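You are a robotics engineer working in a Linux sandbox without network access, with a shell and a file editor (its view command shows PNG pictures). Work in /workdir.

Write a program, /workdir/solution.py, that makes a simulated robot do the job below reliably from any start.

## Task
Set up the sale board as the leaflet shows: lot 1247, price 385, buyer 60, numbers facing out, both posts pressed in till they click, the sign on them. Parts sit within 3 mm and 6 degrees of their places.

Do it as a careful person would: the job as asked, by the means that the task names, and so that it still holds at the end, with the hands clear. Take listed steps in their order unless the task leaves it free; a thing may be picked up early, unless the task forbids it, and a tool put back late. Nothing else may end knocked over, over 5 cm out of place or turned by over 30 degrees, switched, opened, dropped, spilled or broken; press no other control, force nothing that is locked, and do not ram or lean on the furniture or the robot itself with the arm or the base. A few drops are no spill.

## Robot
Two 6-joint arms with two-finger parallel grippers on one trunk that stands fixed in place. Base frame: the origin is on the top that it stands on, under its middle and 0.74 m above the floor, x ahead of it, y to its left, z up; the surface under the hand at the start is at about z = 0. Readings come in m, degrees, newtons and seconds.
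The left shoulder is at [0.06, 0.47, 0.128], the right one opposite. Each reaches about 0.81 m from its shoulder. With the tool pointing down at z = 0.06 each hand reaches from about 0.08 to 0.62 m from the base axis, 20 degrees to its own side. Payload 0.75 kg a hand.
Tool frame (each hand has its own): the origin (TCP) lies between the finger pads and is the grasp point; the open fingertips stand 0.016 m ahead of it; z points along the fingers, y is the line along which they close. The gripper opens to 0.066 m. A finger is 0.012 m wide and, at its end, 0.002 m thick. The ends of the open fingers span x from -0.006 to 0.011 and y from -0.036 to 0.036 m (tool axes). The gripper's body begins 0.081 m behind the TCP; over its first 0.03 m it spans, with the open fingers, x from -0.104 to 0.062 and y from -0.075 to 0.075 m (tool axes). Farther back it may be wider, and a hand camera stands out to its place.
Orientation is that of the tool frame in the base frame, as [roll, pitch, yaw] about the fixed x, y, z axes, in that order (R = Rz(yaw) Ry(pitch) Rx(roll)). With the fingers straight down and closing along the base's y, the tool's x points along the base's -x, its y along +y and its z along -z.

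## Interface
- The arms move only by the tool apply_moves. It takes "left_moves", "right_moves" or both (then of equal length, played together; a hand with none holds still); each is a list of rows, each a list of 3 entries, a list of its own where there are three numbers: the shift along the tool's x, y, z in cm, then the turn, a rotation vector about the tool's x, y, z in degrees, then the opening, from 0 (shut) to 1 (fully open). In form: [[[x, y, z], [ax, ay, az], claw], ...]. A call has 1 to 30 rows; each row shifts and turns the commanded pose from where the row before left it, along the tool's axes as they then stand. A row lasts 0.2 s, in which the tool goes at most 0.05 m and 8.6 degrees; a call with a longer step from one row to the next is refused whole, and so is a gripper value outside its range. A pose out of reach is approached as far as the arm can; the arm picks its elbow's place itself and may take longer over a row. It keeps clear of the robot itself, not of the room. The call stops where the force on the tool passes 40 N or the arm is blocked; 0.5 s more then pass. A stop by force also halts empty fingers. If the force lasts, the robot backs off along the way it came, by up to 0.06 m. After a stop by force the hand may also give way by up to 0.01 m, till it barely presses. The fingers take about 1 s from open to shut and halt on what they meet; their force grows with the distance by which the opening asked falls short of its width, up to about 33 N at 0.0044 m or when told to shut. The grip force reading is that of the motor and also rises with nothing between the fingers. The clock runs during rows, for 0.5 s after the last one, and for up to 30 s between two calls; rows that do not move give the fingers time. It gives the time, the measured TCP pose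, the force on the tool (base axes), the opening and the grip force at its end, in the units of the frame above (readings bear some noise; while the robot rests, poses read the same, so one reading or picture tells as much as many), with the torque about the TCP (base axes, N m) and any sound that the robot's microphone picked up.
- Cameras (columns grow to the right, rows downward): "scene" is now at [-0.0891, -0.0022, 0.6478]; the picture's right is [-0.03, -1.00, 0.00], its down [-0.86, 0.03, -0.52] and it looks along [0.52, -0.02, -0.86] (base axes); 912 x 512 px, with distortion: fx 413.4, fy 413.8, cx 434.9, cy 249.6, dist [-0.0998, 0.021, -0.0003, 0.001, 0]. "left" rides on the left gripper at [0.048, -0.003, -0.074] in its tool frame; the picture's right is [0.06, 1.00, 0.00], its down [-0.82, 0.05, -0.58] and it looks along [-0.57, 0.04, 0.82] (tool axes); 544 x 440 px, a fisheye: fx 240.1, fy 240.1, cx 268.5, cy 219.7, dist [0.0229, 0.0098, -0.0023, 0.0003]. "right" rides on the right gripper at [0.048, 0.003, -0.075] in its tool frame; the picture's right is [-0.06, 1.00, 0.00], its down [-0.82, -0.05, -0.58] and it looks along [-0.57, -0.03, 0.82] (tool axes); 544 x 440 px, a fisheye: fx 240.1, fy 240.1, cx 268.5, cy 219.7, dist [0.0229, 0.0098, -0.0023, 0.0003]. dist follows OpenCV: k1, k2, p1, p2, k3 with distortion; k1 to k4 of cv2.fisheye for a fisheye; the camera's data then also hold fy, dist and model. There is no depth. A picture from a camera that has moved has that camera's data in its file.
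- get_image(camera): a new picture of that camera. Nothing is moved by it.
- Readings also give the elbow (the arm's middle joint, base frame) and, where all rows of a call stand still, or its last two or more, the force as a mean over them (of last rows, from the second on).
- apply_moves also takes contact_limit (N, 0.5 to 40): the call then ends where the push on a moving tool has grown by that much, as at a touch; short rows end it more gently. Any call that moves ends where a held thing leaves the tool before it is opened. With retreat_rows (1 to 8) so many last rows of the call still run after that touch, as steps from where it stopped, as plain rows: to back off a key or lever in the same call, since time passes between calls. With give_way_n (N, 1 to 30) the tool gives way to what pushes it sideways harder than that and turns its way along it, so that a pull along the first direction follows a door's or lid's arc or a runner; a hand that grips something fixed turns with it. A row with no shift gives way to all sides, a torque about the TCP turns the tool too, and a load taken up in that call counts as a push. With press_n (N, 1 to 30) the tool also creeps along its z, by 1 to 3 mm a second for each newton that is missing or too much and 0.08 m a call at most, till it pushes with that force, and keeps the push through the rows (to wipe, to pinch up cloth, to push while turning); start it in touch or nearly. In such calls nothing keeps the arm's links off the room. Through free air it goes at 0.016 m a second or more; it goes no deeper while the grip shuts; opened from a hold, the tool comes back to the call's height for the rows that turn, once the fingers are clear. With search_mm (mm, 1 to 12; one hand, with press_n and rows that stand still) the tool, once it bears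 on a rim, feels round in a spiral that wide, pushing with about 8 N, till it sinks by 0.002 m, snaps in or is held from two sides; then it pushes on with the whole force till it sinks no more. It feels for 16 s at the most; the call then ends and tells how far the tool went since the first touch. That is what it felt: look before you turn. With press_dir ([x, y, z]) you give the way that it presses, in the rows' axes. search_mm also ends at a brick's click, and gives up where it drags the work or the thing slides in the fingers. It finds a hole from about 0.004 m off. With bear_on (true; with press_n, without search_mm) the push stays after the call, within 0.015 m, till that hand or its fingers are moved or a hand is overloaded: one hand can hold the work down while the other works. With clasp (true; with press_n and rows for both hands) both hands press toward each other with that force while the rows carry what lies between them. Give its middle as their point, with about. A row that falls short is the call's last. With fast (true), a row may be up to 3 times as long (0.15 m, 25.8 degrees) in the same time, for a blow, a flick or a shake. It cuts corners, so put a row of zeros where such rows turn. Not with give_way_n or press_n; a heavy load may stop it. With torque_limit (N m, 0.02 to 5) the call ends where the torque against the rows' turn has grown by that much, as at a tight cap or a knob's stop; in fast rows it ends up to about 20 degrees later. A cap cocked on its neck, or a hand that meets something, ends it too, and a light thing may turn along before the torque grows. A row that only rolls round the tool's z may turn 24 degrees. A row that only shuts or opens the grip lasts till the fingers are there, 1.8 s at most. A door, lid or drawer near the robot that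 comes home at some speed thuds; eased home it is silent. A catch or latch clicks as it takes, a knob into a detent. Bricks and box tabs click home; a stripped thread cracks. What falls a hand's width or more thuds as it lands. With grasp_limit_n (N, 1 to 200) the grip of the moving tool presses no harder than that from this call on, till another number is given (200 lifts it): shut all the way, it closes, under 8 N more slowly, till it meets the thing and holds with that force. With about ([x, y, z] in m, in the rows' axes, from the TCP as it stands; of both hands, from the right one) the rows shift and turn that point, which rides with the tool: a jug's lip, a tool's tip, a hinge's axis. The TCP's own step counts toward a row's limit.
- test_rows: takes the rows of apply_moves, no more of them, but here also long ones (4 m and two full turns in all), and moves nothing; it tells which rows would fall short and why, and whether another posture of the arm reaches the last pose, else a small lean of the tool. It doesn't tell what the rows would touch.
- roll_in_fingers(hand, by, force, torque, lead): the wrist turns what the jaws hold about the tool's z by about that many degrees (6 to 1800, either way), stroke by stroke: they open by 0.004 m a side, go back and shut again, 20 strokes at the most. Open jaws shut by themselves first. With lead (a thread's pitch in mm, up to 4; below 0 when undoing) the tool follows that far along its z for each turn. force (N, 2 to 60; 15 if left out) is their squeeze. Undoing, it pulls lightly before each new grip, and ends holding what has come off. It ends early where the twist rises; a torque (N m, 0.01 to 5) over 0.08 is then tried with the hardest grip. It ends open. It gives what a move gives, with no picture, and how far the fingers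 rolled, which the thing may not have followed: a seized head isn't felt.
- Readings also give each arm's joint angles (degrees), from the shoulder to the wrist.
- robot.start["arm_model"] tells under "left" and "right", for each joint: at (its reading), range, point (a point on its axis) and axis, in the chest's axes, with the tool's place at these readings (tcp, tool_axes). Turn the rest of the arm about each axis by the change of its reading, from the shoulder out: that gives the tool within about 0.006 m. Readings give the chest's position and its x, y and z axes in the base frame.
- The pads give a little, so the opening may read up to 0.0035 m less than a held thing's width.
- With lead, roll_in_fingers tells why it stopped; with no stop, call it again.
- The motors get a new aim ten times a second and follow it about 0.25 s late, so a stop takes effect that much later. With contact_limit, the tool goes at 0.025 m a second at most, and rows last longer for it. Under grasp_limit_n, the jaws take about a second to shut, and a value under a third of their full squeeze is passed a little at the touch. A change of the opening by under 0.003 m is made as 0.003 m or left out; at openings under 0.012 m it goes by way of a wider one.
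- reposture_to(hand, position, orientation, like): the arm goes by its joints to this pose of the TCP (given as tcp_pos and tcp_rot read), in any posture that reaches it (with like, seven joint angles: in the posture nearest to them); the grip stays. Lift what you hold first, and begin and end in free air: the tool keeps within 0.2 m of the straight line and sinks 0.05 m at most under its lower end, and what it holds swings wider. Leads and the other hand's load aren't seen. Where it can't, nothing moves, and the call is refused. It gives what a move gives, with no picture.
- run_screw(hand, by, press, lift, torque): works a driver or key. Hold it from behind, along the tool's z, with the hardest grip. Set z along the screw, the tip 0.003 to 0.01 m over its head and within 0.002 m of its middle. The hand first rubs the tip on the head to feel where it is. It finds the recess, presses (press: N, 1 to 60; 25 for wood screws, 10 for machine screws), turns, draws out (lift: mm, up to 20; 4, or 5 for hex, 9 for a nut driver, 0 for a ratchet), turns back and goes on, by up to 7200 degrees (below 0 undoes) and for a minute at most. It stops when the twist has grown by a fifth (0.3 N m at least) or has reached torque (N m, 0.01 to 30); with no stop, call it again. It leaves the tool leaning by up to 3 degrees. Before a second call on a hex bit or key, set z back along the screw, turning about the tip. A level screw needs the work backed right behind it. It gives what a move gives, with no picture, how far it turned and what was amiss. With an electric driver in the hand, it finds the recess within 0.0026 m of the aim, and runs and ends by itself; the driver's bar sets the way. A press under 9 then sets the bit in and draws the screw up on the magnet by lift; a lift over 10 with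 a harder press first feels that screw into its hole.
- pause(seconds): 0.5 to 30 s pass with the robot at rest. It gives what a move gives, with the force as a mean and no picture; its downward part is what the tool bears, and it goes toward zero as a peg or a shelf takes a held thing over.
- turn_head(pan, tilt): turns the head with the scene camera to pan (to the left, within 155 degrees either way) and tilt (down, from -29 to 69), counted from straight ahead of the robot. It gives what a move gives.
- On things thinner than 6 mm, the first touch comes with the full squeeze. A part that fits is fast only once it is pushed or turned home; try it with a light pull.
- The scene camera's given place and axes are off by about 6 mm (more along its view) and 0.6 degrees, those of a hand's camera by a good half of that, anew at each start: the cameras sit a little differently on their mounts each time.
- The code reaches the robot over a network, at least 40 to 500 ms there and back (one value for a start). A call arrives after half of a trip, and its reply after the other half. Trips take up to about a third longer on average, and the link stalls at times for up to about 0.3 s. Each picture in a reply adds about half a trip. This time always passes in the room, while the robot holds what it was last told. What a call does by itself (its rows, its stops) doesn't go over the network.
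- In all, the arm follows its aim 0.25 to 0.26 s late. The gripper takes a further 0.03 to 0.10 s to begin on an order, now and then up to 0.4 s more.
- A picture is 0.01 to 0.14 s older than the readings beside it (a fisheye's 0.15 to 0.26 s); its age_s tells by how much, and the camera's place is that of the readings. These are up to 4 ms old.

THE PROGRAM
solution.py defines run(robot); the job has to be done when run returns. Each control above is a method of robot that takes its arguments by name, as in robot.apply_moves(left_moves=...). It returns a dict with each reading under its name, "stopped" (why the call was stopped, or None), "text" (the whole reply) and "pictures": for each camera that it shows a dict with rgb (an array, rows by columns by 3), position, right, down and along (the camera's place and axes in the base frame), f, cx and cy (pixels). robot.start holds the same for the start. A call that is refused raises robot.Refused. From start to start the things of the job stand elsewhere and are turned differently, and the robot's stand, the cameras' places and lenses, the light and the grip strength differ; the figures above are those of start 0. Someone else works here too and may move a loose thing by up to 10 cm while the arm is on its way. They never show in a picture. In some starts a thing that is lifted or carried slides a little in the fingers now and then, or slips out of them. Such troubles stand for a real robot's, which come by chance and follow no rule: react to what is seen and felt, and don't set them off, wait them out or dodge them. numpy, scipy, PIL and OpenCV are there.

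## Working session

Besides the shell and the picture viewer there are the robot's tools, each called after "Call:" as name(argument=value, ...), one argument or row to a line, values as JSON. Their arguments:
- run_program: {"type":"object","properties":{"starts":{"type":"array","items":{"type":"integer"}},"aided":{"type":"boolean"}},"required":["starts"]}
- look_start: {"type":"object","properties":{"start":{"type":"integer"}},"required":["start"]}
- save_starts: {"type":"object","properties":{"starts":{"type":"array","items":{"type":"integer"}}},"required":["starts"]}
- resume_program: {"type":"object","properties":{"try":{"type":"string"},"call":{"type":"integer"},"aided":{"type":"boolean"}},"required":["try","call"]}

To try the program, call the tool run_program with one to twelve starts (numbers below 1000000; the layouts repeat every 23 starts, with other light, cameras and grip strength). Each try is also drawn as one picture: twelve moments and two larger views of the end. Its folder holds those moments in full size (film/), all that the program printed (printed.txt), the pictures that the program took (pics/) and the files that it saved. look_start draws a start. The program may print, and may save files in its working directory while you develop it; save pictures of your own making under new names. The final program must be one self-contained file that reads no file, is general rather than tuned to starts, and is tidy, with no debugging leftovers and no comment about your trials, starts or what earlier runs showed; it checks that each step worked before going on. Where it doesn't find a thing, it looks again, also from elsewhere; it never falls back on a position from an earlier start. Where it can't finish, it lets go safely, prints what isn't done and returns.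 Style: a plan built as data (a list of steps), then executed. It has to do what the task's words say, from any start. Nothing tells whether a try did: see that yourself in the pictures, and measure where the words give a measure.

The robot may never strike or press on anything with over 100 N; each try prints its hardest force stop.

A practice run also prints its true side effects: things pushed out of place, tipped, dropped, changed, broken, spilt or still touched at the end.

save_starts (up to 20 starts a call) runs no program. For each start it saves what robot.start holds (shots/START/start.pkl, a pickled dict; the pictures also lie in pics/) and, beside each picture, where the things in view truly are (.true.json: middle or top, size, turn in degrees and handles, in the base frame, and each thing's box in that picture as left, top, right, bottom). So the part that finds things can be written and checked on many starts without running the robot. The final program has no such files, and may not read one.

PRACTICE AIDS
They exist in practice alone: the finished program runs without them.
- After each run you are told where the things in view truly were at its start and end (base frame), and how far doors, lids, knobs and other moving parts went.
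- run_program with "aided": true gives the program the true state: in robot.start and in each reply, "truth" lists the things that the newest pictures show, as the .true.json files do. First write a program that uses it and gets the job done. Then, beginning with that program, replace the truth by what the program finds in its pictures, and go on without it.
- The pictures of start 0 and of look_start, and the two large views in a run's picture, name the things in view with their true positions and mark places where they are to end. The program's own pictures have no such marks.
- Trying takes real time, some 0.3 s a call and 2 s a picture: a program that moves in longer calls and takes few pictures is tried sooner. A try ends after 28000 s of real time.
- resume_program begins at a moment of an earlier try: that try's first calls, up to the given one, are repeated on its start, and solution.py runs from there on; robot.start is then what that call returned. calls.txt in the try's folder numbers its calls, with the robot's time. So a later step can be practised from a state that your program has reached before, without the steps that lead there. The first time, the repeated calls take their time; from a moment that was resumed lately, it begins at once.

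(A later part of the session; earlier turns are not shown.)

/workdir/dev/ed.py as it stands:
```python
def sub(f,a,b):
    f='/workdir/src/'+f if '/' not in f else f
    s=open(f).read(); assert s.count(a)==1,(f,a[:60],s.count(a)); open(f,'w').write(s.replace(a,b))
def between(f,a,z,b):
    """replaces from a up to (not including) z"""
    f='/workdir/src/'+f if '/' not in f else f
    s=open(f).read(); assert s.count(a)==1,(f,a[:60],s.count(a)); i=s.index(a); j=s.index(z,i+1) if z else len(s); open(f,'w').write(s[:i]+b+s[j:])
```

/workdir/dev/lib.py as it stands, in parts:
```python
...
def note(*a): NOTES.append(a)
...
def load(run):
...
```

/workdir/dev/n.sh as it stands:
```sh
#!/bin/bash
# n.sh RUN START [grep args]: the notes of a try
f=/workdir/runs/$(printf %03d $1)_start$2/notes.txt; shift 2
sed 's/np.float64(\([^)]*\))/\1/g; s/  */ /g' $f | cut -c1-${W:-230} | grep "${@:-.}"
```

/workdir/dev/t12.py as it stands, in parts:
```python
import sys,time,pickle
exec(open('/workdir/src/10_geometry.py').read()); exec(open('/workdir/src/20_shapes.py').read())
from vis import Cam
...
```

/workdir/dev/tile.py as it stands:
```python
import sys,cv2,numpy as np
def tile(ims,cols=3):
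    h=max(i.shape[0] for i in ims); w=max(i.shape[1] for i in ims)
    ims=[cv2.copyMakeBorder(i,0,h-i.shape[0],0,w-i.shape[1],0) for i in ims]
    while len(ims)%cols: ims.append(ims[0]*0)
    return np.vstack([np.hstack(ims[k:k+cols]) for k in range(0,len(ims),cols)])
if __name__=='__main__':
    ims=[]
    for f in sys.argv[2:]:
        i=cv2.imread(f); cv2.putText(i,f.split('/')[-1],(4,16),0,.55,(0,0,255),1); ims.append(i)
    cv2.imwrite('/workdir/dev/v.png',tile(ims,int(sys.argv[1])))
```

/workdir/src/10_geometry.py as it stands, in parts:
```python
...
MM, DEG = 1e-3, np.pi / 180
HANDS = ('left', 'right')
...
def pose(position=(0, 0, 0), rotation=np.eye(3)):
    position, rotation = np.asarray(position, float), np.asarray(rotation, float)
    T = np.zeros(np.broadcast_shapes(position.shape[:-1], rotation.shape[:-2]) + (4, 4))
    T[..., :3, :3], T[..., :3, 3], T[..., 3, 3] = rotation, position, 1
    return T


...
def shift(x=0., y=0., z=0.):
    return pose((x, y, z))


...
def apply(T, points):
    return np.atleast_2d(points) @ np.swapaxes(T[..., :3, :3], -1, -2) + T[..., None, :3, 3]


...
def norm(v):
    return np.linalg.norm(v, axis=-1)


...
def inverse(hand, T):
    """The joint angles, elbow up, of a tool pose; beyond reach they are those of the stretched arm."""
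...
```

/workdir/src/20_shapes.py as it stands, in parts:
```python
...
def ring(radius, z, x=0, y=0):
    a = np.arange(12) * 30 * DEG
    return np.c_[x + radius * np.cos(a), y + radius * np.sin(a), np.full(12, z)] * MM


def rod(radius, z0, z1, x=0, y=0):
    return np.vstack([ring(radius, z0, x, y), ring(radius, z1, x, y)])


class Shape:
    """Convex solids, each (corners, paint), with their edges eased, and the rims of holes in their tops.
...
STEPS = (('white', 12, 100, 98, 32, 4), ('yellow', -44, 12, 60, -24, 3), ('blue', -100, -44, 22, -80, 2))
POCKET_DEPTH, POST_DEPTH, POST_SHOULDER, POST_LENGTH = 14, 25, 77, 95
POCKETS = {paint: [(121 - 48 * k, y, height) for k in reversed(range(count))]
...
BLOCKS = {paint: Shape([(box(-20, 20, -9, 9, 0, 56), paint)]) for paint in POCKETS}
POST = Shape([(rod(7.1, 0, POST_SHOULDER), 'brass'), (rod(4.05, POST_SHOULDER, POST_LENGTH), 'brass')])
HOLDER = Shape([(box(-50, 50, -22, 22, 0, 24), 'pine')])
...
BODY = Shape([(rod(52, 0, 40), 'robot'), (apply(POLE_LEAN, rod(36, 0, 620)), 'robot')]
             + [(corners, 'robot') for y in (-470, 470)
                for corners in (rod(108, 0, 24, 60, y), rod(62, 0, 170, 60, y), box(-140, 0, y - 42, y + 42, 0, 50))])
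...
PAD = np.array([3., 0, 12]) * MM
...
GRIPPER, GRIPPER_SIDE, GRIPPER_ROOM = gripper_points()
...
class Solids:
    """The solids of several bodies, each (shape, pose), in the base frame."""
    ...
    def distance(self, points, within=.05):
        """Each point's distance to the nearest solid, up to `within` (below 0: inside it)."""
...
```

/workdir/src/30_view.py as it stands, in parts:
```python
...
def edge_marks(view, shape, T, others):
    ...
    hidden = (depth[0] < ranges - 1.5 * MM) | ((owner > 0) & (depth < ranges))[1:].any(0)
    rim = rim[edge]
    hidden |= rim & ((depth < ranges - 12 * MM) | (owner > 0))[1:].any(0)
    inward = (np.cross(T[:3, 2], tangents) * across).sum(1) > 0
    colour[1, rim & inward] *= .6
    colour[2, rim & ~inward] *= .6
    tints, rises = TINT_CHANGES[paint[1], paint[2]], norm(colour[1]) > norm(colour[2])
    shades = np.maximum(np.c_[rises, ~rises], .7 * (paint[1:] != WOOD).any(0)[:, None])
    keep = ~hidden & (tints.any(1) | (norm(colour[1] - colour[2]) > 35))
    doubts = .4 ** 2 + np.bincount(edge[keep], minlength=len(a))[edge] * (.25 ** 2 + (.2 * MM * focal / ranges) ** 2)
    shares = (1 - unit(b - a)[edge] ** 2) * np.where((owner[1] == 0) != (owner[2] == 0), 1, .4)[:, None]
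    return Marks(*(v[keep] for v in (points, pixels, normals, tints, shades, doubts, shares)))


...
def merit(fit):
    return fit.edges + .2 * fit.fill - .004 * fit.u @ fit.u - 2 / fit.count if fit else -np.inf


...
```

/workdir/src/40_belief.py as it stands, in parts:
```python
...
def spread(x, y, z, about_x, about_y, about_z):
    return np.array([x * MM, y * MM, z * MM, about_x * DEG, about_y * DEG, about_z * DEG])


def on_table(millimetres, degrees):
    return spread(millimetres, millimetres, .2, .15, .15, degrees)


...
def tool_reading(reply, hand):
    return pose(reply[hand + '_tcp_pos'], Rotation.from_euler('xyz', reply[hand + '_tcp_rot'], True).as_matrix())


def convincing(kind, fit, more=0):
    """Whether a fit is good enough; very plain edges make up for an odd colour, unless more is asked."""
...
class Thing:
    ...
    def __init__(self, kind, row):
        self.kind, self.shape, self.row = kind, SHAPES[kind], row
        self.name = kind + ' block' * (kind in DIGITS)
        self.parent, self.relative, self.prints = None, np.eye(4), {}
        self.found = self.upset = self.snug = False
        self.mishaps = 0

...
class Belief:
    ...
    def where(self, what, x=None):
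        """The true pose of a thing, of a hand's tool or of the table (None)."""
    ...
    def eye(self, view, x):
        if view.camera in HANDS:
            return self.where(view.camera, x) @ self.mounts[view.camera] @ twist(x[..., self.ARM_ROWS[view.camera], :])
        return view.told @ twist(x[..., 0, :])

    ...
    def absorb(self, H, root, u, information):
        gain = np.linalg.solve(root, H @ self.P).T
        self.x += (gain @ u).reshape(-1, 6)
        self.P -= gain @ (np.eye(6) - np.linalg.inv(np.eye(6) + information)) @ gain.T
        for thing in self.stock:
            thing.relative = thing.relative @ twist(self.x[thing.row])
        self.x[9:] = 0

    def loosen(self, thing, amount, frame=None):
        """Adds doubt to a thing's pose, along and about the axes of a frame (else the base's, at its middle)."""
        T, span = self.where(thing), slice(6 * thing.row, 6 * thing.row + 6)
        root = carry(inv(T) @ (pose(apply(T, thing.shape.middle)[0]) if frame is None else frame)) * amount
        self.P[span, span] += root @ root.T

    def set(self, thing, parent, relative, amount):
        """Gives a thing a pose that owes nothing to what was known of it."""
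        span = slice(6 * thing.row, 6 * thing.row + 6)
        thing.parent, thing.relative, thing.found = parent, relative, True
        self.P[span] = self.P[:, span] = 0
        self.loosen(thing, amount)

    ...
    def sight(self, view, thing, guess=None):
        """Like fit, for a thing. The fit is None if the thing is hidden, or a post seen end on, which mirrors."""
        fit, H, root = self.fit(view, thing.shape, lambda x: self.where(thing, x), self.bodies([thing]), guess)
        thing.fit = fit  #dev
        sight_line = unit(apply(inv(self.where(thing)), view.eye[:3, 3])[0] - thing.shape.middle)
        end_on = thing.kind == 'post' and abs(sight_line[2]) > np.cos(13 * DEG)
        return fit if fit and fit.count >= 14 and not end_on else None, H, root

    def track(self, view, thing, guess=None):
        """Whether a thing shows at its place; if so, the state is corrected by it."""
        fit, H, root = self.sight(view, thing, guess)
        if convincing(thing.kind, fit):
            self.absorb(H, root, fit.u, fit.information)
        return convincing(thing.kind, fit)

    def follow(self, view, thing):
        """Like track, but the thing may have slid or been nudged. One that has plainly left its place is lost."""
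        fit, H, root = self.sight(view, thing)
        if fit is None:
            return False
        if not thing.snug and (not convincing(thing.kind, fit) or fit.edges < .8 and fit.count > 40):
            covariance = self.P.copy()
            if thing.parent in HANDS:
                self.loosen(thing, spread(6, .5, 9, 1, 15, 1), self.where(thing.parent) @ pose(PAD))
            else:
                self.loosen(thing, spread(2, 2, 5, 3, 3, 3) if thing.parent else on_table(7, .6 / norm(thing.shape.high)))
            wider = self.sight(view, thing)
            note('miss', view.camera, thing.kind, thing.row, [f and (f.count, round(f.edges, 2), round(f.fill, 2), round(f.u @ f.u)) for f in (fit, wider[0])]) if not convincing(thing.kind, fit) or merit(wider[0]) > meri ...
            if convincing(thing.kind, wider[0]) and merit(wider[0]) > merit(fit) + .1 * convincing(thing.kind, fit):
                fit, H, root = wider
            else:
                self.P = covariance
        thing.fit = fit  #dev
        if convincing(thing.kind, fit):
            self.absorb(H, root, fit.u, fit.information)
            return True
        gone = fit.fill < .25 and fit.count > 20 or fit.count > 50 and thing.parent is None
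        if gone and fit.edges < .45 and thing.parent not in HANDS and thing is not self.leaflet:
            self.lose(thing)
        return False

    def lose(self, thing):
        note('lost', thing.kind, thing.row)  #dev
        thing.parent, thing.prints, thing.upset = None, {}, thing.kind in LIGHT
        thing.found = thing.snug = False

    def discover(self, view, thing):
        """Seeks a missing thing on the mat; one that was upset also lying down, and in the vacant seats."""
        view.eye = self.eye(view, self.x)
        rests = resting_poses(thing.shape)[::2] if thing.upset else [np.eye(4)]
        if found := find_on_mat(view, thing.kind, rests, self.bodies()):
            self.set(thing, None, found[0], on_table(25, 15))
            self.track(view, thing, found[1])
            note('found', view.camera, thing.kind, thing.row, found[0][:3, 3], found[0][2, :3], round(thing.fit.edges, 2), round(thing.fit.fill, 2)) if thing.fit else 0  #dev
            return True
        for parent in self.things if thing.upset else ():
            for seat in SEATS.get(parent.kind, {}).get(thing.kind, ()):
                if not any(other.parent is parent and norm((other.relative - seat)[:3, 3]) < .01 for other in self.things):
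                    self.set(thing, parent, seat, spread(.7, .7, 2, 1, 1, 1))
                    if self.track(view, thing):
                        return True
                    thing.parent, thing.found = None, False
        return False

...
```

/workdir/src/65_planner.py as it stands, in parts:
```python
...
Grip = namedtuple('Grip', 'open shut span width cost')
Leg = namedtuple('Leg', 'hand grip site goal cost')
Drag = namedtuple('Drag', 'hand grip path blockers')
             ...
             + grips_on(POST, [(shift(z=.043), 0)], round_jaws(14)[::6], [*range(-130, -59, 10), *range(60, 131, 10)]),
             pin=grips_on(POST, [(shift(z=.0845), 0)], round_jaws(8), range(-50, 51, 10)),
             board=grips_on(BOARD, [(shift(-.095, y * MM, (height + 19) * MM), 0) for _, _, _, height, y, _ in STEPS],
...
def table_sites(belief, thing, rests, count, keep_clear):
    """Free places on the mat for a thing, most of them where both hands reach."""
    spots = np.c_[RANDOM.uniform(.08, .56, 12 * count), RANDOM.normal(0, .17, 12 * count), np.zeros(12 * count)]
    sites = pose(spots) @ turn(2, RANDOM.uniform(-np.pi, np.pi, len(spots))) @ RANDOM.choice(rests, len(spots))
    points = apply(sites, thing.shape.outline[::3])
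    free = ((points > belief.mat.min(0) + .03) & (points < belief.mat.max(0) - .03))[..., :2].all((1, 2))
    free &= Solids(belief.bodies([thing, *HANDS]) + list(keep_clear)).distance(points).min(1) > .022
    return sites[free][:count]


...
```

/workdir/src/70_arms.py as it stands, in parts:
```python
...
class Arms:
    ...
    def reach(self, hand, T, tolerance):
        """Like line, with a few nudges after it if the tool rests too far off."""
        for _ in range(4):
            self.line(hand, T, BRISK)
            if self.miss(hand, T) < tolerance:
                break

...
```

```bash
cd /workdir/dev && cat lib.py pc.py ev.py | head -120; ls ../runs | tail -15; ls ../runs/018_start0; du -sh ../runs; df -h /workdir | tail -1
```

```text
import glob,sys,time,pickle,json
sys.path.insert(0,'/workdir/dev')
for _f in sorted(glob.glob('/workdir/src/*.py')): exec(compile(open(_f).read(),_f,'exec'))
NOTES=[]
def note(*a): NOTES.append(a)
np.set_printoptions(precision=2,suppress=True,linewidth=200)
WORDS=dict(zero='0',one='1',two='2',three='3',four='4',five='5',six='6',seven='7',eight='8',nine='9')
def true_things(lst):
    out=[]
    for t in lst:
        n=t['name']; d=None
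        if n.startswith('figure') and n.split()[1] in WORDS:
            d=WORDS[n.split()[1]]; k=[p for p in DIGITS if d in DIGITS[p]][0]
        else: k={'stepped board':'board','red sign':'sign','brass post':'post','post holder':'holder','leaflet':'leaflet'}.get(n)
        if k and t['centre'][1]<.62: out.append((k,d,shift(*t['centre'][:2],t['foot_top_z'][0])@turn(2,t['yaw']*DEG),t))
    return out
def shot_truth(i):
    out={}
    for c in ['scene','left','right']:
        for e in true_things(json.load(open(f'/workdir/shots/{i}/pics/000_{c}.true.json'))['things']): out[e[0],e[1],tuple(np.round(e[2][:2,3],2))]=e
    return list(out.values())
def yaw(T): return np.degrees(np.arctan2(T[1,0],T[0,0]))
def overlay(view,belief,k=1,things=None):
    im=cv2.resize(np.clip(view.rgb[:,:,::-1],0,255).astype(np.uint8),None,fx=k,fy=k,interpolation=cv2.INTER_CUBIC)
    view.eye=belief.eye(view,belief.x)
    for t in things or belief.things:
        m=edge_marks(view,t.shape,belief.where(t),belief.bodies([t]))
        if len(m.points)==0: continue
        f,p=find_edges(view,m,2); good=(p>.15)&(norm(f-m.pixels)<1.1)
        for uv,g in zip(m.pixels,good): cv2.circle(im,tuple(np.round(((uv+.5)*k-.5)*16).astype(int)),12,(255,0,255) if g else (0,0,255),-1,cv2.LINE_AA,4)
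    return im
from tile import tile
def load(run):
    d=f'/workdir/runs/{run}'; L=pickle.load(open(d+'/log.pkl','rb')); files=sorted(glob.glob(d+'/pics/*.png'),key=lambda f:int(f.split('/')[-1].split('_')[0])); k=3
    for n,kw,r in L:
        if isinstance(r,dict):
            for c,p in (r.get('pictures') or {}).items():
                if p['rgb'] is not None: p['rgb']=cv2.imdecode(p['rgb'],1); continue
                if n=='start': p['file']=d+f'/pics/000_{c}.png'
                else: p['file']=files[k]; k+=1; assert c in p['file']
                p['rgb']=cv2.imread(p['file'])[:,:,::-1]
    return L
def audit(*a): pass
def before_look(*a): pass
import gzip,copy,rp
_C={}
def beliefs(run):
    if run not in _C:
        _C.clear(); _C[run]=pickle.load(gzip.open(f'/workdir/runs/{run}/beliefs.pkl.gz')),rp.loadlog(run)
    return _C[run]
def state(run,n):
    """belief before the look of call n, and its view"""
    B,L=beliefs(run); d=copy.deepcopy(B[n]); b=Belief(rp.withpics(L[0][2])) if '_blank' not in globals() else copy.deepcopy(_blank)
    if '_blank' not in globals(): globals()['_blank']=copy.deepcopy(b)
    for t,e in zip(b.stock,d.pop('stock')):
        t.__dict__.update(e); t.shape=SHAPES[t.kind]
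        if isinstance(t.parent,int): t.parent=b.stock[t.parent-9]
    b.__dict__.update(d); c=L[n][1]['camera']; v=View(c,rp.withpics(L[n][2])['pictures'][c],b.balances,b.mat)
    if c in HANDS: b.angles[c]=inverse(c,v.told@inv(b.mounts[c]))
    v.eye=b.eye(v,b.x)
    return b,v
def crop(v,b,t,T=None,size=360,label=''):
    T=b.where(t) if T is None else T
    m=edge_marks(v,t.shape,T,b.bodies([t])); px=v.project(apply(T,t.shape.outline)); px=px[v.holds(px,0)]
    if len(px)==0: return np.zeros((size,size,3),np.uint8)
    c=(px.min(0)+px.max(0))/2; r=(px.max(0)-px.min(0)).max()/2+14; k=size/2/r
    M=np.array([[k,0,size/2-k*c[0]],[0,k,size/2-k*c[1]]]); im=cv2.warpAffine(np.clip(v.rgb[:,:,::-1],0,255).astype(np.uint8),M,(size,size),flags=cv2.INTER_CUBIC)
    if len(m.points):
        f,p=find_edges(v,m,2); good=(p>.15)&(norm(f-m.pixels)<1.3)
        for uv,g in zip(m.pixels,good): cv2.circle(im,tuple(np.round((M@[*uv,1])*16).astype(int)),22,(0,255,0) if g else (0,0,255),-1,cv2.LINE_AA,4)
    cv2.putText(im,label,(3,13),0,.45,(255,0,255),1); return im
"""calibrates the post's shape"""
from lib import *
def make(c1,R,S,r,c2,Ln=95):
    prof=[(R-c1,0),(R,c1),(R,S),(r,S),(r,Ln-c2),(r-c2,Ln)]
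    return Shape([(np.vstack([ring(*prof[i]),ring(*prof[i+1])]),'brass') for i in (0,1,3,4)],eased=0)
cases=[]
for s,ns in {0:(294,378),1:(268,306,351),2:(372,420),3:(294,337),5:(293,332),6:(422,464),8:(337,481),10:(387,542),11:(279,319)}.items():
    for n in ns:
        b,v=state('018_start%d'%s,n); t=b.held; v.slopes={}; v.hues=v.hues
        root=carry(inv(b.where(t))@b.where(t.parent)@pose(PAD))*spread(1.5,.7,2.5,.7,.3,.1)
        cases.append((s,n,v,b.where(t),b.bodies([t]),root,b.where(t.parent)))
def resid(shape,show=False,wide=False):
    tot=0; out=[]; groups={}
    for s,n,v,T,others,root,H in cases:
        rt=root*np.array([1,1,1,1,8 if wide else 1,1]); f=fit_shape(v,shape,T,others,rt,tries=1)
        if f is None: continue
        m=edge_marks(v,shape,f.pose,others); fd,p=find_edges(v,m,2); P=apply(f.pose,m.points)
        out_dir=np.sign(((v.project(apply(f.pose,m.points+1e-4*unit((m.points-(0,0,.047))*(1,1,.15))))-m.pixels)*m.normals).sum(1))
        d=((fd-m.pixels)*m.normals).sum(1)*out_dir*norm(P-v.eye[:3,3])/v.focal[0]/MM; z=m.points[:,2]/MM
        side=m.shares[:,2]<.2
        for name,k in dict(foot=(z<3)&~side,body=(z>3)&(z<72)&side,shoulder=(z>72)&(z<80)&~side,pin=(z>78)&(z<93)&side,tip=(z>92)&~side).items():
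            k=k&(p>.3)
            if k.sum()>1: groups.setdefault(name,[]).append(np.median(d[k]))
        out.append(untwist(pose(-PAD)@inv(H)@f.pose@inv(T)@H@pose(PAD))*np.repeat([1000,1/DEG],3))
    out=np.array(out)
    print('  ',{k:'%.2f+-%.2f(%d)'%(np.median(g),np.std(g),len(g)) for k,g in groups.items()}); print('   shift median',np.median(out,0),'sd',out.std(0))
for p in [(1.,6.9,75.1,3.95,1.3),(1.5,6.9,75.1,3.95,1.3),(1.5,6.85,75.2,3.95,1.5),(2,6.85,75.2,3.95,1.5)]:
    print(p); resid(make(*p)); resid(make(*p),wide=True)
"""ev.py TAG RUN...: fits every known thing in every recorded look (with the prior as it was) and a displaced control"""
from lib import *
import multiprocessing as mp
def one(a):
    run,n=a; b,v=state(run,n); out=[]
    if b.mat is None: return out
    for t in b.things:
        if t is b.leaflet and v.camera!='scene': continue
        NOTES.clear(); t.fit=None; ok=int(b.follow(v,t)); f=t.fit
        if f is None or f.count<14: continue
        if ok and NOTES: ok=2
        if not t.found: ok=-1
        neg=None
        if ok>0 and t.parent not in HANDS and t is not b.board:
            rel,P=t.relative.copy(),b.P.copy(); a=RANDOM.uniform(0,7); t.relative=shift(.045*np.cos(a),.045*np.sin(a))@rel; b.loosen(t,on_table(7,.6/norm(t.shape.high)))
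            g=b.fit(v,t.shape,lambda x:b.where(t,x),b.bodies([t]))[0]; t.relative,b.P=rel,P
            if g and g.count>=14 and norm((g.pose-b.where(t))[:3,3])>.008: neg=(g.count,g.edges,g.fill,convincing(t.kind,g))
        out.append((run,n,v.camera,t.kind,t.row,'hand' if t.parent in HANDS else t.parent.kind if t.parent else 'lost' if ok<0 else 'mat',ok,f.count,f.edges,f.fill,f.u@f.u,neg))
    return out
if __name__=='__main__':
    runs=['%03d_start%s'%(int(a.split('_')[0]),a.split('_')[1]) for a in sys.argv[2:]]
016_start7
017_start0
017_start3
018_start0
018_start1
018_start10
018_start11
018_start2
018_start3
018_start4
018_start5
018_start6
018_start7
018_start8
018_start9
beliefs.pkl.gz
calls.txt
film
film.png
log.pkl
notes.txt
pics
printed.txt
snaps.pkl
solution.py
2.2G	../runs
/dev/vda        252G  4.1G   78G   5% /
```

```bash
cd /workdir/dev && W=170 ./n.sh 18 1 | awk -F'[][ ]' '$2>=244 && $2<=262'; echo; W=170 ./n.sh 18 6 | awk -F'[][ ]' '$2>=165 && $2<=232'; echo;  W=170 ./n.sh 18 7 | awk -F'[][ ]' '$2>=385 && $2<=402'
```

```text
[247 t=538.6] miss scene blue 23 [(23, 0.3, 0.73, 0), (26, 0.89, 0.68, 7)]
[247 t=538.6] ===== the 0 of the buyer
[247 t=538.6] plan 9.9 [(0, 'r', 184, 7.2), (1, 'r', 4, 2.7)]
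[247 t=538.6] plan 9.9 [(0, 'r', 184, 7.2), (1, 'r', 4, 2.7)]
[249 t=545.8] miss right blue 23 [(64, 0.42, 0.75, 5), (65, 1.0, 0.69, 3)]
[249 t=545.8] home 0 [-4.62 -3.74 2.13] 7.5
[251 t=548.4] home 1 [ 0.05 -1.62 1.61] 1.91
[251 t=548.4] home 0 [ 11.84 18.09 -39.39] 24.77
[253 t=551.5] home 1 [-0.83 -0.11 0.75] 0.92
[254 t=553.6] shut blue 27.1 for 18.0
[255 t=555.7] apply_moves {'right hand out of reach, approached as far as the arm can': "row 1 (row 1: the arm can't take that pose from this posture; short by 0.0 m and 
[256 t=557.6] TROUBLE the grip on the blue block has the wrong width
[259 t=563.0] ===== the left post
[259 t=563.0] plan 5.0 [(0, 'r', 49, 1.7), (8, 'r', 49, 3.2)]
[259 t=563.0] plan 4.9 [(0, 'r', 73, 1.7), (6, 'r', 73, 3.2)]
[261 t=572.4] miss right holder 12 [(132, 0.7, 0.97, 1), (132, 0.86, 0.96, 1)]
[261 t=572.4] home 0 [ 0.4 -1.78 1.84] 2.12
[261 t=572.4] home 0 [-28.11 7.16 -34.44] 30.87

[165 t=334.6] home 1 [-23.33 -18.03 -32.01] 31.08
[166 t=336.1] apply_moves {'left hand out of reach, approached as far as the arm can': "row 1 (row 1: the arm would meet the robot's body; short by 0.014 m and 0.0 degree
[167 t=337.0] apply_moves {'left hand out of reach, approached as far as the arm can': "row 1 (row 1: the arm would meet the robot's body; short by 0.014 m and 0.0 degree
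[168 t=337.9] apply_moves {'left hand out of reach, approached as far as the arm can': "row 1 (row 1: the arm would meet the robot's body; short by 0.014 m and 0.0 degree
[169 t=338.8] apply_moves {'left hand out of reach, approached as far as the arm can': "row 1 (row 1: the arm would meet the robot's body; short by 0.014 m and 0.0 degree
[170 t=338.8] home 2 [-22.99 -17.98 -31.82] 30.75
[171 t=340.3] apply_moves {'left hand out of reach, approached as far as the arm can': "row 1 (row 1: the arm would meet the robot's body; short by 0.014 m and 0.0 degree
[172 t=341.2] apply_moves {'left hand out of reach, approached as far as the arm can': "row 1 (row 1: the arm would meet the robot's body; short by 0.014 m and 0.0 degree
[173 t=342.1] apply_moves {'left hand out of reach, approached as far as the arm can': "row 1 (row 1: the arm would meet the robot's body; short by 0.014 m and 0.0 degree
[174 t=343.0] apply_moves {'left hand out of reach, approached as far as the arm can': "row 1 (row 1: the arm would meet the robot's body; short by 0.013 m and 0.0 degree
[175 t=343.0] home 3 [-22.75 -17.7 -31.44] 30.35
[176 t=344.5] apply_moves {'left hand out of reach, approached as far as the arm can': "row 1 (row 1: the arm would meet the robot's body; short by 0.014 m and 0.0 degree
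[177 t=345.4] apply_moves {'left hand out of reach, approached as far as the arm can': "row 1 (row 1: the arm would meet the robot's body; short by 0.014 m and 0.0 degree
[178 t=346.3] apply_moves {'left hand out of reach, approached as far as the arm can': "row 1 (row 1: the arm would meet the robot's body; short by 0.014 m and 0.0 degree
[179 t=347.2] apply_moves {'left hand out of reach, approached as far as the arm can': "row 1 (row 1: the arm would meet the robot's body; short by 0.014 m and 0.0 degree
[180 t=347.2] home 4 [-22.55 -17.73 -31.34] 30.2
[181 t=348.8] apply_moves {'left hand out of reach, approached as far as the arm can': "row 1 (row 1: the arm would meet the robot's body; short by 0.014 m and 0.0 degree
[182 t=349.7] apply_moves {'left hand out of reach, approached as far as the arm can': "row 1 (row 1: the arm would meet the robot's body; short by 0.014 m and 0.0 degree
[183 t=350.6] apply_moves {'left hand out of reach, approached as far as the arm can': "row 1 (row 1: the arm would meet the robot's body; short by 0.013 m and 0.0 degree
[184 t=351.4] apply_moves {'left hand out of reach, approached as far as the arm can': "row 1 (row 1: the arm would meet the robot's body; short by 0.014 m and 0.0 degree
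[187 t=355.4] TROUBLE the left hand does not get to its place
[190 t=362.2] ===== the 5 of the price
[190 t=362.2] plan 15.3 [(0, 'l', 48, 3.4), (177, 'l', 48, 4.0), (177, 'r', 5, 1.1), (1, 'r', 5, 3.2)]
[190 t=362.2] plan 14.6 [(0, 'l', 9, 0.8), (182, 'l', 9, 1.1), (182, 'r', 126, 5.3), (1, 'r', 6, 3.8)]
[192 t=372.3] home 0 [-0.52 -0.76 -0.32] 1.07
[192 t=372.3] home 0 [-10.27 12.15 -44.45] 20.83
[194 t=374.8] home 1 [ 0.18 0.36 -0.99] 0.55
[195 t=376.3] shut yellow 16.8 for 18.0
[196 t=378.0] plan 18.1 [(0, 'l', 480, 1.6), (83, 'l', 480, 2.8), (83, 'r', 185, 8.2), (1, 'r', 5, 3.6)]
[196 t=378.0] plan 12.4 [(0, 'l', 480, 0.6), (202, 'l', 480, 0.9), (202, 'r', 6, 4.3), (1, 'r', 6, 3.7)]
[199 t=389.7] home 0 [0.97 0.94 0.11] 1.79
[199 t=389.7] home 0 [ 0.97 0.94 -32.89] 10.1
[201 t=392.3] home 1 [ 0.3 0.14 -0.02] 0.51
[202 t=394.6] lowered to -0.2 1.5 [0. 0. 6.]
[205 t=398.6] put yellow [ 0.68 0.92 -0.03 -0. -0. -0.25]
[207 t=403.9] ===== the 5 of the price
[207 t=403.9] plan 9.3 [(0, 'r', 6, 4.8), (1, 'r', 6, 4.4)]
[207 t=403.9] plan 7.5 [(0, 'r', 6, 3.9), (1, 'r', 6, 3.6)]
[209 t=412.2] home 0 [ 1.37 -0.83 -0.94] 1.72
[209 t=412.2] home 0 [ 0.49 7.31 -47.23] 16.05
[212 t=416.1] home 1 [ 0.07 -0.11 0.1 ] 0.31
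[213 t=418.0] shut yellow 16.8 for 18.0
[214 t=419.7] plan 3.2 [(0, 'r', 480, 2.0), (1, 'r', 480, 3.2)]
[218 t=427.8] miss right sign 11 [(18, 1.0, 0.03, 0), (18, 1.0, 0.0, 0)]
[218 t=427.8] home 0 [0.06 1.1 1.2 ] 1.22
[218 t=427.8] home 0 [ 0.06 1.1 -17.8 ] 5.54
[221 t=431.3] home 1 [ 0.32 0.26 -1.15] 0.66
[222 t=433.6] entered 3.1 [ 0.7 -0.2]
[223 t=452.1] felt 15.5 : [-0.0022, -0.0017, -0.0006]
[224 t=453.4] lowered to -1.5 3 [ 8. 3. 11.]
[227 t=456.5] lost white 17
[227 t=456.5] put yellow [ 2.46 0.54 0.18 0.22 -4.5 -2.11]
[232 t=473.0] ===== the 6 of the buyer

[386 t=754.5] home 1 [1.06 0.3 1.43] 1.24
[387 t=756.4] shut sign 17.7 for 18.0
[388 t=758.0] plan 1.4 [(0, 'l', 96, 1.0), (2, 'l', 96, 1.4)]
[392 t=763.9] home 0 [-1.98 0.28 3.4 ] 2.71
[392 t=763.9] home 0 [ -1.98 0.28 -11.6 ] 4.68
[397 t=770.0] lost board 9
[398 t=772.5] TROUBLE the board does not show where it should
[400 t=777.6] found scene board 9 [ 0.29 -0.06 0. ] [0. 0. 1.] 0.99 0.93
[400 t=777.6] ===== the sign
[401 t=782.3] plan 3.0 [(0, 'l', 96, 1.2), (2, 'l', 96, 3.0)]
```

```bash
cd /workdir/dev && W=170 ./n.sh 18 10 | awk -F'[][ ]' '$2>=85 && $2<=100 || $2>=385' | grep -v -E "home|miss"
```

```text
[87 t=218.8] put white [-1.45 -0.59 0.01 0.01 -0. 0.11]
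[89 t=225.4] ===== the 4 of the lot
[89 t=225.4] plan 1.5 [(0, 'r', 9, 0.4), (1, 'r', 9, 1.1)]
[94 t=236.5] shut white 16.9 for 18.0
[95 t=238.2] plan 1.3 [(0, 'r', 480, 0.4), (1, 'r', 480, 1.3)]
[95 t=238.2] TROUBLE there is no free way for the right hand
[97 t=245.3] ===== the 4 of the lot
[97 t=245.3] plan 2.2 [(0, 'r', 480, 0.7), (1, 'r', 480, 2.2)]
[385 t=900.2] plan 0.6 [(0, 'r', 208, 0.1), (3, 'r', 208, 0.6)]
[402 t=924.2] entered 2.7 [ 0.6 -0. ]
[403 t=933.5] apply_moves {'stopped': 'stopped in row 2 (right hand): it sank and bears again, or is held from two sides; the commanded pose is now the measured one'}
[403 t=933.5] felt 26.2 : [0.0, -0.0017, -0.0236]
[404 t=934.8] lowered to -0.8 3 [-4. -8. -2.]
[407 t=937.8] put post [ 0.15 -0.65 -3.22 0.91 0.06 1.01]
[411 t=947.7] ===== the left post
[411 t=947.7] plan 0.5 [(0, 'r', 76, 0.2), (3, 'r', 76, 0.3)]
[411 t=947.7] plan 1.6 [(0, 'r', 46, 0.1), (19, 'r', 46, 1.5)]
[418 t=963.8] shut post 12.9 for 14.0
[419 t=965.7] plan 0.4 [(0, 'r', 208, 0.3), (4, 'r', 208, 0.4)]
[438 t=988.1] entered 3.4 [0.6 0. ]
[439 t=996.9] apply_moves {'stopped': 'stopped in row 2 (right hand): it sank and bears again, or is held from two sides; the commanded pose is now the measured one'}
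[439 t=996.9] felt 26.9 : [-0.0005, -0.0022, -0.0236]
[440 t=998.1] lowered to 2.4 3 [ 1. 4. -6.]
[441 t=999.9] lowered to -1.8 9 [-1. -4. 4.]
[444 t=1003.1] put post [-0.18 -0.74 -4.85 0.37 0.18 0.31]
[448 t=1012.9] ===== the left post
[448 t=1012.9] plan 0.6 [(0, 'r', 64, 0.3), (4, 'r', 64, 0.3)]
[448 t=1012.9] plan 1.6 [(0, 'r', 46, 0.1), (18, 'r', 46, 1.4)]
[456 t=1029.2] shut post 12.7 for 14.0
[457 t=1030.7] plan 0.3 [(0, 'r', 208, 0.4), (4, 'r', 208, 0.3)]
[477 t=1052.3] entered 4.3 [-0.7 -1.7]
[478 t=1054.4] lowered to -2.7 3 [2. 2. 8.]
[481 t=1057.7] put post [ 0.36 -0.43 -4.28 -0.08 -0.07 0.52]
[484 t=1066.5] ===== the left post
[484 t=1066.5] plan 0.6 [(0, 'r', 64, 0.3), (4, 'r', 64, 0.3)]
[484 t=1066.5] plan 1.7 [(0, 'r', 46, 0.1), (20, 'r', 46, 1.6)]
[490 t=1080.9] shut post 12.7 for 14.0
[491 t=1082.8] plan 0.3 [(0, 'r', 208, 0.3), (4, 'r', 208, 0.3)]
[510 t=1103.7] entered 3.2 [ 0. -0.2]
[511 t=1111.6] apply_moves {'stopped': 'stopped in row 2 (right hand): it sank and bears again, or is held from two sides; the commanded pose is now the measured one'}
[511 t=1111.6] felt 27.2 : [-0.0009, 0.0, -0.0226]
[512 t=1112.9] lowered to -0.3 3 [ -3. -12. -3.]
[515 t=1116.1] put post [ 0.74 0.88 -0.29 0.14 -0.23 -0.03]
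[519 t=1125.8] ===== the left post
[527 t=1139.1] shut post 6.9 for 8.0
[528 t=1140.8] apply_moves {'heard': 'snap'}
[528 t=1140.8] pressed 12 [0.25 0.46 2.09] [ 2. 6. 22.]
[533 t=1150.3] ===== the right post
[533 t=1150.3] plan 6.2 [(0, 'r', 19, 1.8), (12, 'r', 19, 4.4)]
[533 t=1150.3] plan 6.2 [(0, 'r', 19, 1.8), (12, 'r', 19, 4.4)]
[539 t=1165.3] shut post 12.7 for 14.0
[540 t=1167.2] plan 4.0 [(0, 'r', 208, 1.7), (12, 'r', 208, 4.0)]
[560 t=1195.9] entered 2.7 [ 0.3 -0.7]
[561 t=1202.9] apply_moves {'stopped': 'stopped in row 2 (right hand): it sank and bears again, or is held from two sides; the commanded pose is now the measured one'}
[561 t=1202.9] felt 26.1 : [0.0025, 0.001, -0.0242]
[562 t=1204.2] lowered to -0.4 3 [-1. -2. 2.]
[565 t=1207.4] put post [-5.59 -1.21 -2.1 -0.69 1.91 0.79]
[568 t=1215.4] ===== the right post
[576 t=1227.5] shut post 7.0 for 8.0
[577 t=1229.5] apply_moves {'heard': 'snap'}
[577 t=1229.5] pressed 12 [0.71 0.01 1.32] [ 2. -1. 23.]
[582 t=1238.9] ===== the sign
[582 t=1238.9] plan 0.4 [(0, 'l', 45, 0.0), (1, 'l', 45, 0.4)]
[589 t=1249.6] shut sign 17.6 for 18.0
[590 t=1251.5] plan 0.4 [(0, 'l', 96, 0.0), (2, 'l', 96, 0.4)]
[597 t=1265.7] entered 6.8 [-0.8 -0.1]
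[598 t=1267.2] lowered to -1.7 3 [ 8. -14. 3.]
[601 t=1271.2] put sign [-0.81 -0.41 -1.45 0.14 0.3 -0.02]
```

```bash
cd /workdir/dev && cat pl3.py | head -50; cat > t_body.py <<'E'
from lib import *
import glob
for d in sorted(glob.glob('/workdir/runs/01[4-8]_start*')):
    run=d.split('/')[-1]
    try: L=pickle.load(open(d+'/log.pkl','rb'))
    except Exception: continue
    last=-9
    for n,(name,kw,r) in enumerate(L):
        if isinstance(r,dict):
            for k,v in r.items():
                if 'out of reach' in k:
                    if n-last>8:
                        h=k.split()[0]; q=inverse(h,tool_reading(r,h)); print(run,n,h,v[:110],np.round(r[h+'_tcp_pos'],2),np.round(q/DEG))
                    last=n
E
OMP_NUM_THREADS=1 python t_body.py
```

```text
"""planner on a lying post"""
from lib import *
B,L=beliefs('016_start0'); n=max(k for k in B if L[k][1]['camera']=='scene'); b,v=state('016_start0',n); b.observe(v)
class J(Job):
    def __init__(s,b): s.belief=b
j=J(b); print(len(GRIPS['post']))
for t in b.all('post'):
    print(t.row,b.where(t)[:3,2:].T,t.parent)
    for step in PLAN[9:11]:
        t0=time.time(); NOTES.clear(); leg=j.plan(t,step); print(step.name,leg and (leg.hand,leg.cost,leg.goal),NOTES,round(time.time()-t0,1))
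    tr=Transfer(b,t,[],[]); c=tr.costs[0]
    for h in range(2):
        k=np.argsort(c[h])[:6]; print(HANDS[h],k,c[h,k],crowding(tr.rooms[h],tr.tools[0,k],tr.spans[k]+TAKING_ROOM))
for k in (96,97,98):
    T=tr.tools[0,k]; print(T[:3]); P=GRIPPER+np.outer(GRIPPER_SIDE,(0,1,0))*.013
    for S in stances(T):
        d=tr.rooms[0].solids.distance(apply(S,P))-GRIPPER_ROOM; i=d.argmin(); print(k,d[i]/MM,P[i]/MM,apply(S,P[i])/MM)
print(b.where(b.board)[:3])
018_start1 255 right row 1 (row 1: the arm can't take that pose from this posture; short by 0.0 m and 4.0 degrees) [ 0.24 -0.14  0.05] [ 62.  -0. 132.  -6.  20.   3.]
018_start6 161 left row 1 (row 1: the arm would meet the robot's body; short by 0.006 m and 0.0 degrees) [0.19 0.38 0.07] [ -4. -10. 142. -23.  80. 151.]
```

```bash
cd /workdir/dev && cat > t_body2.py <<'E'
from lib import *
L=pickle.load(open('/workdir/runs/018_start6/log.pkl','rb'))
S=Solids([(BODY,np.eye(4))])
for n in (161,166,181):
    r=L[n][2]; T=tool_reading(r,'left'); P=apply(T,GRIPPER); d=S.distance(P,.1); i=d.argmin(); print(n,d[i]/MM,GRIPPER[i]/MM,P[i]/MM, T[:3,2])
# smallest distance reached without complaint
import glob
out=[]
for d in sorted(glob.glob('/workdir/runs/018_start*')):
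    L=pickle.load(open(d+'/log.pkl','rb'))
    for n,(name,kw,r) in enumerate(L):
        if name=='apply_moves' and isinstance(r,dict):
            h='left' if 'left_moves' in kw else 'right'; T=tool_reading(r,h); P=apply(T,GRIPPER); dd=S.distance(P,.1); i=dd.argmin()
            if dd[i]<.055: out.append((round(dd[i]/MM),d[-7:],n,h,GRIPPER[i]/MM,P[i]/MM))
out.sort(key=lambda e:e[0]); seen=set()
for e in out:
    if (e[1],e[2]//15) not in seen: seen.add((e[1],e[2]//15)); print(e)
E
OMP_NUM_THREADS=1 python t_body2.py | head -20
```

```text
161 36.24858931715998 [-36. -75. -68.] [154.76 452.22 151.57] [-0.52 -0.35 -0.78]
166 35.89743381800326 [-36. -75. -68.] [154.35 452.04 151.25] [-0.52 -0.35 -0.78]
181 35.23531922074155 [-36. -75. -68.] [153.63 451.92 150.72] [-0.52 -0.34 -0.78]
(14, 'start11', 184, 'right', array([-36., -75., -68.]), array([ 133.96, -459.61,  165.62]))
(21, '_start5', 329, 'right', array([ -36.,   75., -100.]), array([ 133.08, -428.68,  178.7 ]))
(27, '_start3', 121, 'left', array([  35.,  -35., -126.]), array([142.82, 443.8 , 196.56]))
(31, '_start5', 150, 'left', array([ 19.  , -22.65, -30.  ]), array([81.03, 11.53, 64.98]))
(31, '_start5', 223, 'left', array([ 62.,   0., -90.]), array([140.15, 421.13, 133.6 ]))
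(31, '_start5', 225, 'left', array([ 62.,   0., -90.]), array([139.94, 421.2 , 133.01]))
(32, '_start5', 149, 'left', array([ 19.  , -22.65, -30.  ]), array([82.33, 10.88, 67.04]))
(35, '_start6', 174, 'left', array([-36., -75., -68.]), array([153.8 , 452.07, 150.82]))
(35, '_start6', 181, 'left', array([-36., -75., -68.]), array([153.63, 451.92, 150.72]))
(36, '_start6', 161, 'left', array([-36., -75., -68.]), array([154.76, 452.22, 151.57]))
(39, '_start0', 226, 'right', array([ 62.,   0., -90.]), array([ 161.31, -472.08,  181.31]))
(40, '_start6', 195, 'left', array([ 8.1, -2. , 16. ]), array([157.98, 363.31,  31.43]))
(41, '_start1', 94, 'right', array([-18.75,  22.65, -30.  ]), array([ 88.84, -21.93,  80.88]))
(42, '_start6', 63, 'right', array([ -36.,   75., -100.]), array([ 122.66, -388.91,  168.89]))
(43, '_start5', 112, 'left', array([ 13.85, -15.58, -14.  ]), array([209.35, 482.15,  61.41]))
(45, '_start0', 20, 'left', array([-14.5,  18.3, -20. ]), array([39.48, 88.15, 79.43]))
(47, '_start2', 219, 'left', array([  35.,  -35., -204.]), array([126.93, 395.79, 217.36]))
```

```bash
cd /workdir && cp -r src src_018 && cd dev && cat > e1.py <<'E'
from ed import *
# post shape
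sub('20_shapes.py',"POCKET_DEPTH, POST_DEPTH, POST_SHOULDER, POST_LENGTH = 14, 25, 77, 95","POCKET_DEPTH, POST_DEPTH, POST_SHOULDER, POST_LENGTH = 14, 25, 75, 95")
sub('20_shapes.py',"POST = Shape([(rod(7.1, 0, POST_SHOULDER), 'brass'), (rod(4.05, POST_SHOULDER, POST_LENGTH), 'brass')])",
"""POST = Shape([(corners, 'brass') for corners in (
    np.vstack([ring(5.4, 0), ring(6.9, 1.5)]), rod(6.9, 1.5, POST_SHOULDER), rod(3.95, POST_SHOULDER, 93.7),
    np.vstack([ring(3.95, 93.7), ring(2.65, POST_LENGTH)]))], eased=0)""")
sub('65_planner.py',"shift(z=.0845)","shift(z=.083)")
# marks
sub('30_view.py',"keep = ~hidden & (tints.any(1) | (norm(colour[1] - colour[2]) > 35))",
 "keep = ~hidden & (tints.any(1) | (norm(colour[1] - colour[2]) > 35) & ~beyond[1:].any(0))")
# follow
between('40_belief.py','    def follow(self, view, thing):','    def lose(self, thing):','''    def upsets(self, thing):
        """The ever larger ways in which a thing may have left its pose, each as the arguments of loosen."""
        if thing.parent in HANDS:
            return [(spread(.7, .7, 8, .3, .3, .3),), (spread(6, .5, 9, 1, 15, 1), self.where(thing.parent) @ pose(PAD))]
        if thing.parent:
            return [(spread(2, 2, 4, 3, 3, 3),), (spread(4, 4, 8, 9, 9, 5),)]
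        return [(on_table(7, .6 / norm(thing.shape.high)),)]

    def follow(self, view, thing):
        """Like track, but the thing may have slid or been nudged. One that has plainly left its place is lost."""
        fit, H, root = self.sight(view, thing)
        if fit is None:
            return False
        usual = chosen = self.P
        for upset in self.upsets(thing):
            if thing.snug or convincing(thing.kind, fit) and (fit.edges > .8 or fit.count < 40):
                break
            self.P = usual.copy()
            self.loosen(thing, *upset)
            wider = self.sight(view, thing)
            note('miss', view.camera, thing.kind, thing.row, upset[0][4] / DEG, [f and (f.count, round(f.edges, 2), round(f.fill, 2), round(f.u @ f.u)) for f in (fit, wider[0])]) if not convincing(thing.kind, fit) or merit(wider[0]) > merit(fit) + .1 else 0  #dev
            margin = .04 + upset[0][4] * .6 + .06 * convincing(thing.kind, fit)
            if convincing(thing.kind, wider[0]) and merit(wider[0]) > merit(fit) + margin:
                (fit, H, root), chosen = wider, self.P
        self.P = chosen
        thing.fit = fit  #dev
        if convincing(thing.kind, fit):
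            self.absorb(H, root, fit.u, fit.information)
            return True
        gone = fit.fill < .25 and fit.count > 20 or fit.count > 50 and thing.parent is None
        if gone and fit.edges < .45 and thing.parent not in HANDS and thing is not self.leaflet:
            self.lose(thing)
        return False

''')
sub('40_belief.py','''    def track(self, view, thing, guess=None):
        """Whether a thing shows at its place; if so, the state is corrected by it."""
        fit, H, root = self.sight(view, thing, guess)
        if convincing(thing.kind, fit):
            self.absorb(H, root, fit.u, fit.information)
        return convincing(thing.kind, fit)
''','''    def track(self, view, thing, guess=None, more=0):
        """Whether a thing shows at its place; if so, the state is corrected by it."""
        fit, H, root = self.sight(view, thing, guess)
        if convincing(thing.kind, fit, more):
            self.absorb(H, root, fit.u, fit.information)
        return convincing(thing.kind, fit, more)
''')
sub('40_belief.py','''                    self.set(thing, parent, seat, spread(.7, .7, 2, 1, 1, 1))
                    if self.track(view, thing):
''','''                    self.set(thing, parent, seat, spread(1.5, 1.5, 4, 3, 6, 2))
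                    if self.track(view, thing, more=.2):
''')
E
python e1.py && sed -n 18,60p ev.py; cat rp.py | head -40; ls *.pkl
```

```text
        out.append((run,n,v.camera,t.kind,t.row,'hand' if t.parent in HANDS else t.parent.kind if t.parent else 'lost' if ok<0 else 'mat',ok,f.count,f.edges,f.fill,f.u@f.u,neg))
    return out
if __name__=='__main__':
    runs=['%03d_start%s'%(int(a.split('_')[0]),a.split('_')[1]) for a in sys.argv[2:]]
    jobs=[(r,n) for r in runs for n in beliefs(r)[0]]; t0=time.time()
    with mp.Pool(2) as p: R=sum(p.map(one,jobs,chunksize=20),[])
    pickle.dump(R,open(f'/tmp/ev_{sys.argv[1]}.pkl','wb')); print('%.0f s'%(time.time()-t0))
    for key in sorted({(r[3],r[5],r[2]=='scene') for r in R}):
        S=[r for r in R if (r[3],r[5],r[2]=='scene')==key]; N=[r[-1] for r in S if r[-1]]
        print('%-7s %-6s %-5s n%4d wider%3d fail%3d'%(key[0],key[1],'scene' if key[2] else '',len(S),sum(r[6]==2 for r in S),sum(r[6]<=0 for r in S)),'edges',np.percentile([r[8] for r in S],(2,10,50)),'fill',np.percentile([r[9] for r in S],(2,10,50)),'neg %d/%d'%(sum(x[3] for x in N),len(N)), np.percentile([x[1] for x in N],(50,95)) if N else '')
"""replay(run, n): runs that try's own solution.py on its log up to call n (that call is not answered); gives namespace, job, frames"""
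import sys,os,pickle,glob,cv2,numpy as np,traceback
class Stop(BaseException): pass
def loadlog(run):
    d=f'/workdir/runs/{run}'; L=pickle.load(open(d+'/log.pkl','rb')); files=sorted(glob.glob(d+'/pics/*.png'),key=lambda f:int(f.split('/')[-1].split('_')[0])); k=3
    for n,kw,r in L:
        if isinstance(r,dict):
            for c,p in (r.get('pictures') or {}).items():
                if n=='start': p['file']=d+f'/pics/000_{c}.png'
                else: p['file']=files[k]; k+=1; assert c in p['file']
    return L
def withpics(r):
    if not r.get('pictures'): return r
    return {**r,'pictures':{c:{**p,'rgb':np.ascontiguousarray(cv2.imread(p['file'])[:,:,::-1])} for c,p in r['pictures'].items()}}
class Rob:
    class Refused(Exception): pass
    def __init__(s,L,n): s.L,s.n,s.i,s.start=L,n,0,withpics(L[0][2])
    def __getattr__(s,name):
        def call(**kw):
            s.i+=1
            if s.i>=s.n or s.i>=len(s.L): raise Stop()
            nm,k,r=s.L[s.i]
            if nm!=name: print('DIVERGED at',s.i,nm,name); raise Stop()
            if isinstance(r,str): raise s.Refused(r)
            return withpics(r)
        return call
def replay(run,n,new=False,quiet=True):
    L=loadlog(run); ns={'__name__':'sol'}
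    src=open(f'/workdir/runs/{run}/solution.py').read()
    exec(compile(src,f'/workdir/runs/{run}/solution.py','exec'),ns)
    ns['NOTES']=N=[]; rob=Rob(L,n)
    ns['_STATE']['n']=0
    ns['note']=lambda *a:N.append((rob.i,)+a)
    if quiet: ns['print']=lambda *a,**k:None
    frames={}
    try: ns['_run'](rob)
    except Stop:
        tb=sys.exc_info()[2]
        while tb: frames[tb.tb_frame.f_code.co_name]=dict(tb.tb_frame.f_locals); tb=tb.tb_next
    job=ns['_STATE'].get('job'); ns['LOG']=L; ns.pop('print',0)
glyphs.pkl
views.pkl
views2.pkl
views3.pkl
```

```bash
cd /workdir/dev && cat > e2.py <<'E'
from ed import *
sub('40_belief.py',"        for upset in self.upsets(thing):","        for size, upset in enumerate(self.upsets(thing)):")
sub('40_belief.py',"""            margin = .04 + upset[0][4] * .6 + .06 * convincing(thing.kind, fit)
            if convincing(thing.kind, wider[0]) and merit(wider[0]) > merit(fit) + margin:
""","""            if convincing(thing.kind, wider[0]) and merit(wider[0]) > merit(fit) + .1 * (size + convincing(thing.kind, fit)):
""")
sub('40_belief.py',"        self.parent, self.relative, self.prints = None, np.eye(4), {}\n","        self.parent, self.relative, self.prints, self.stops = None, np.eye(4), {}, []\n")
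# planner
sub('65_planner.py',"Leg = namedtuple('Leg', 'hand grip site goal cost')","Leg = namedtuple('Leg', 'hand grip stops goal cost')")
sub('65_planner.py','''    """Free places on the mat for a thing, most of them where both hands reach."""''','''    """Free places on the mat for a thing: those planned for it before, and new ones, most where both hands reach."""''')
sub('65_planner.py',"""    points = apply(sites, thing.shape.outline[::3])
""","""    sites = np.array([*(site for site in thing.stops if site[2, 3] < .06), *sites])
    points = apply(sites, thing.shape.outline[::3])
""")
E
grep -n "leg.site\|\.site\b\|Leg(" ../src/*.py
```

```text
../src/65_planner.py:126:                return Leg(HANDS[hand], self.grips[grip], self.sites[site], site - 1 if site <= self.goals else None, cost)
../src/65_planner.py:160:            legs += [Leg(hand, GRIPS['pin'][k], None, None, costs[k]) for k in best if np.isfinite(costs[k])]
../src/80_job.py:302:        if leg and leg.site is None:
../src/80_job.py:310:            return self.put(thing, None, leg.site, 0)
```

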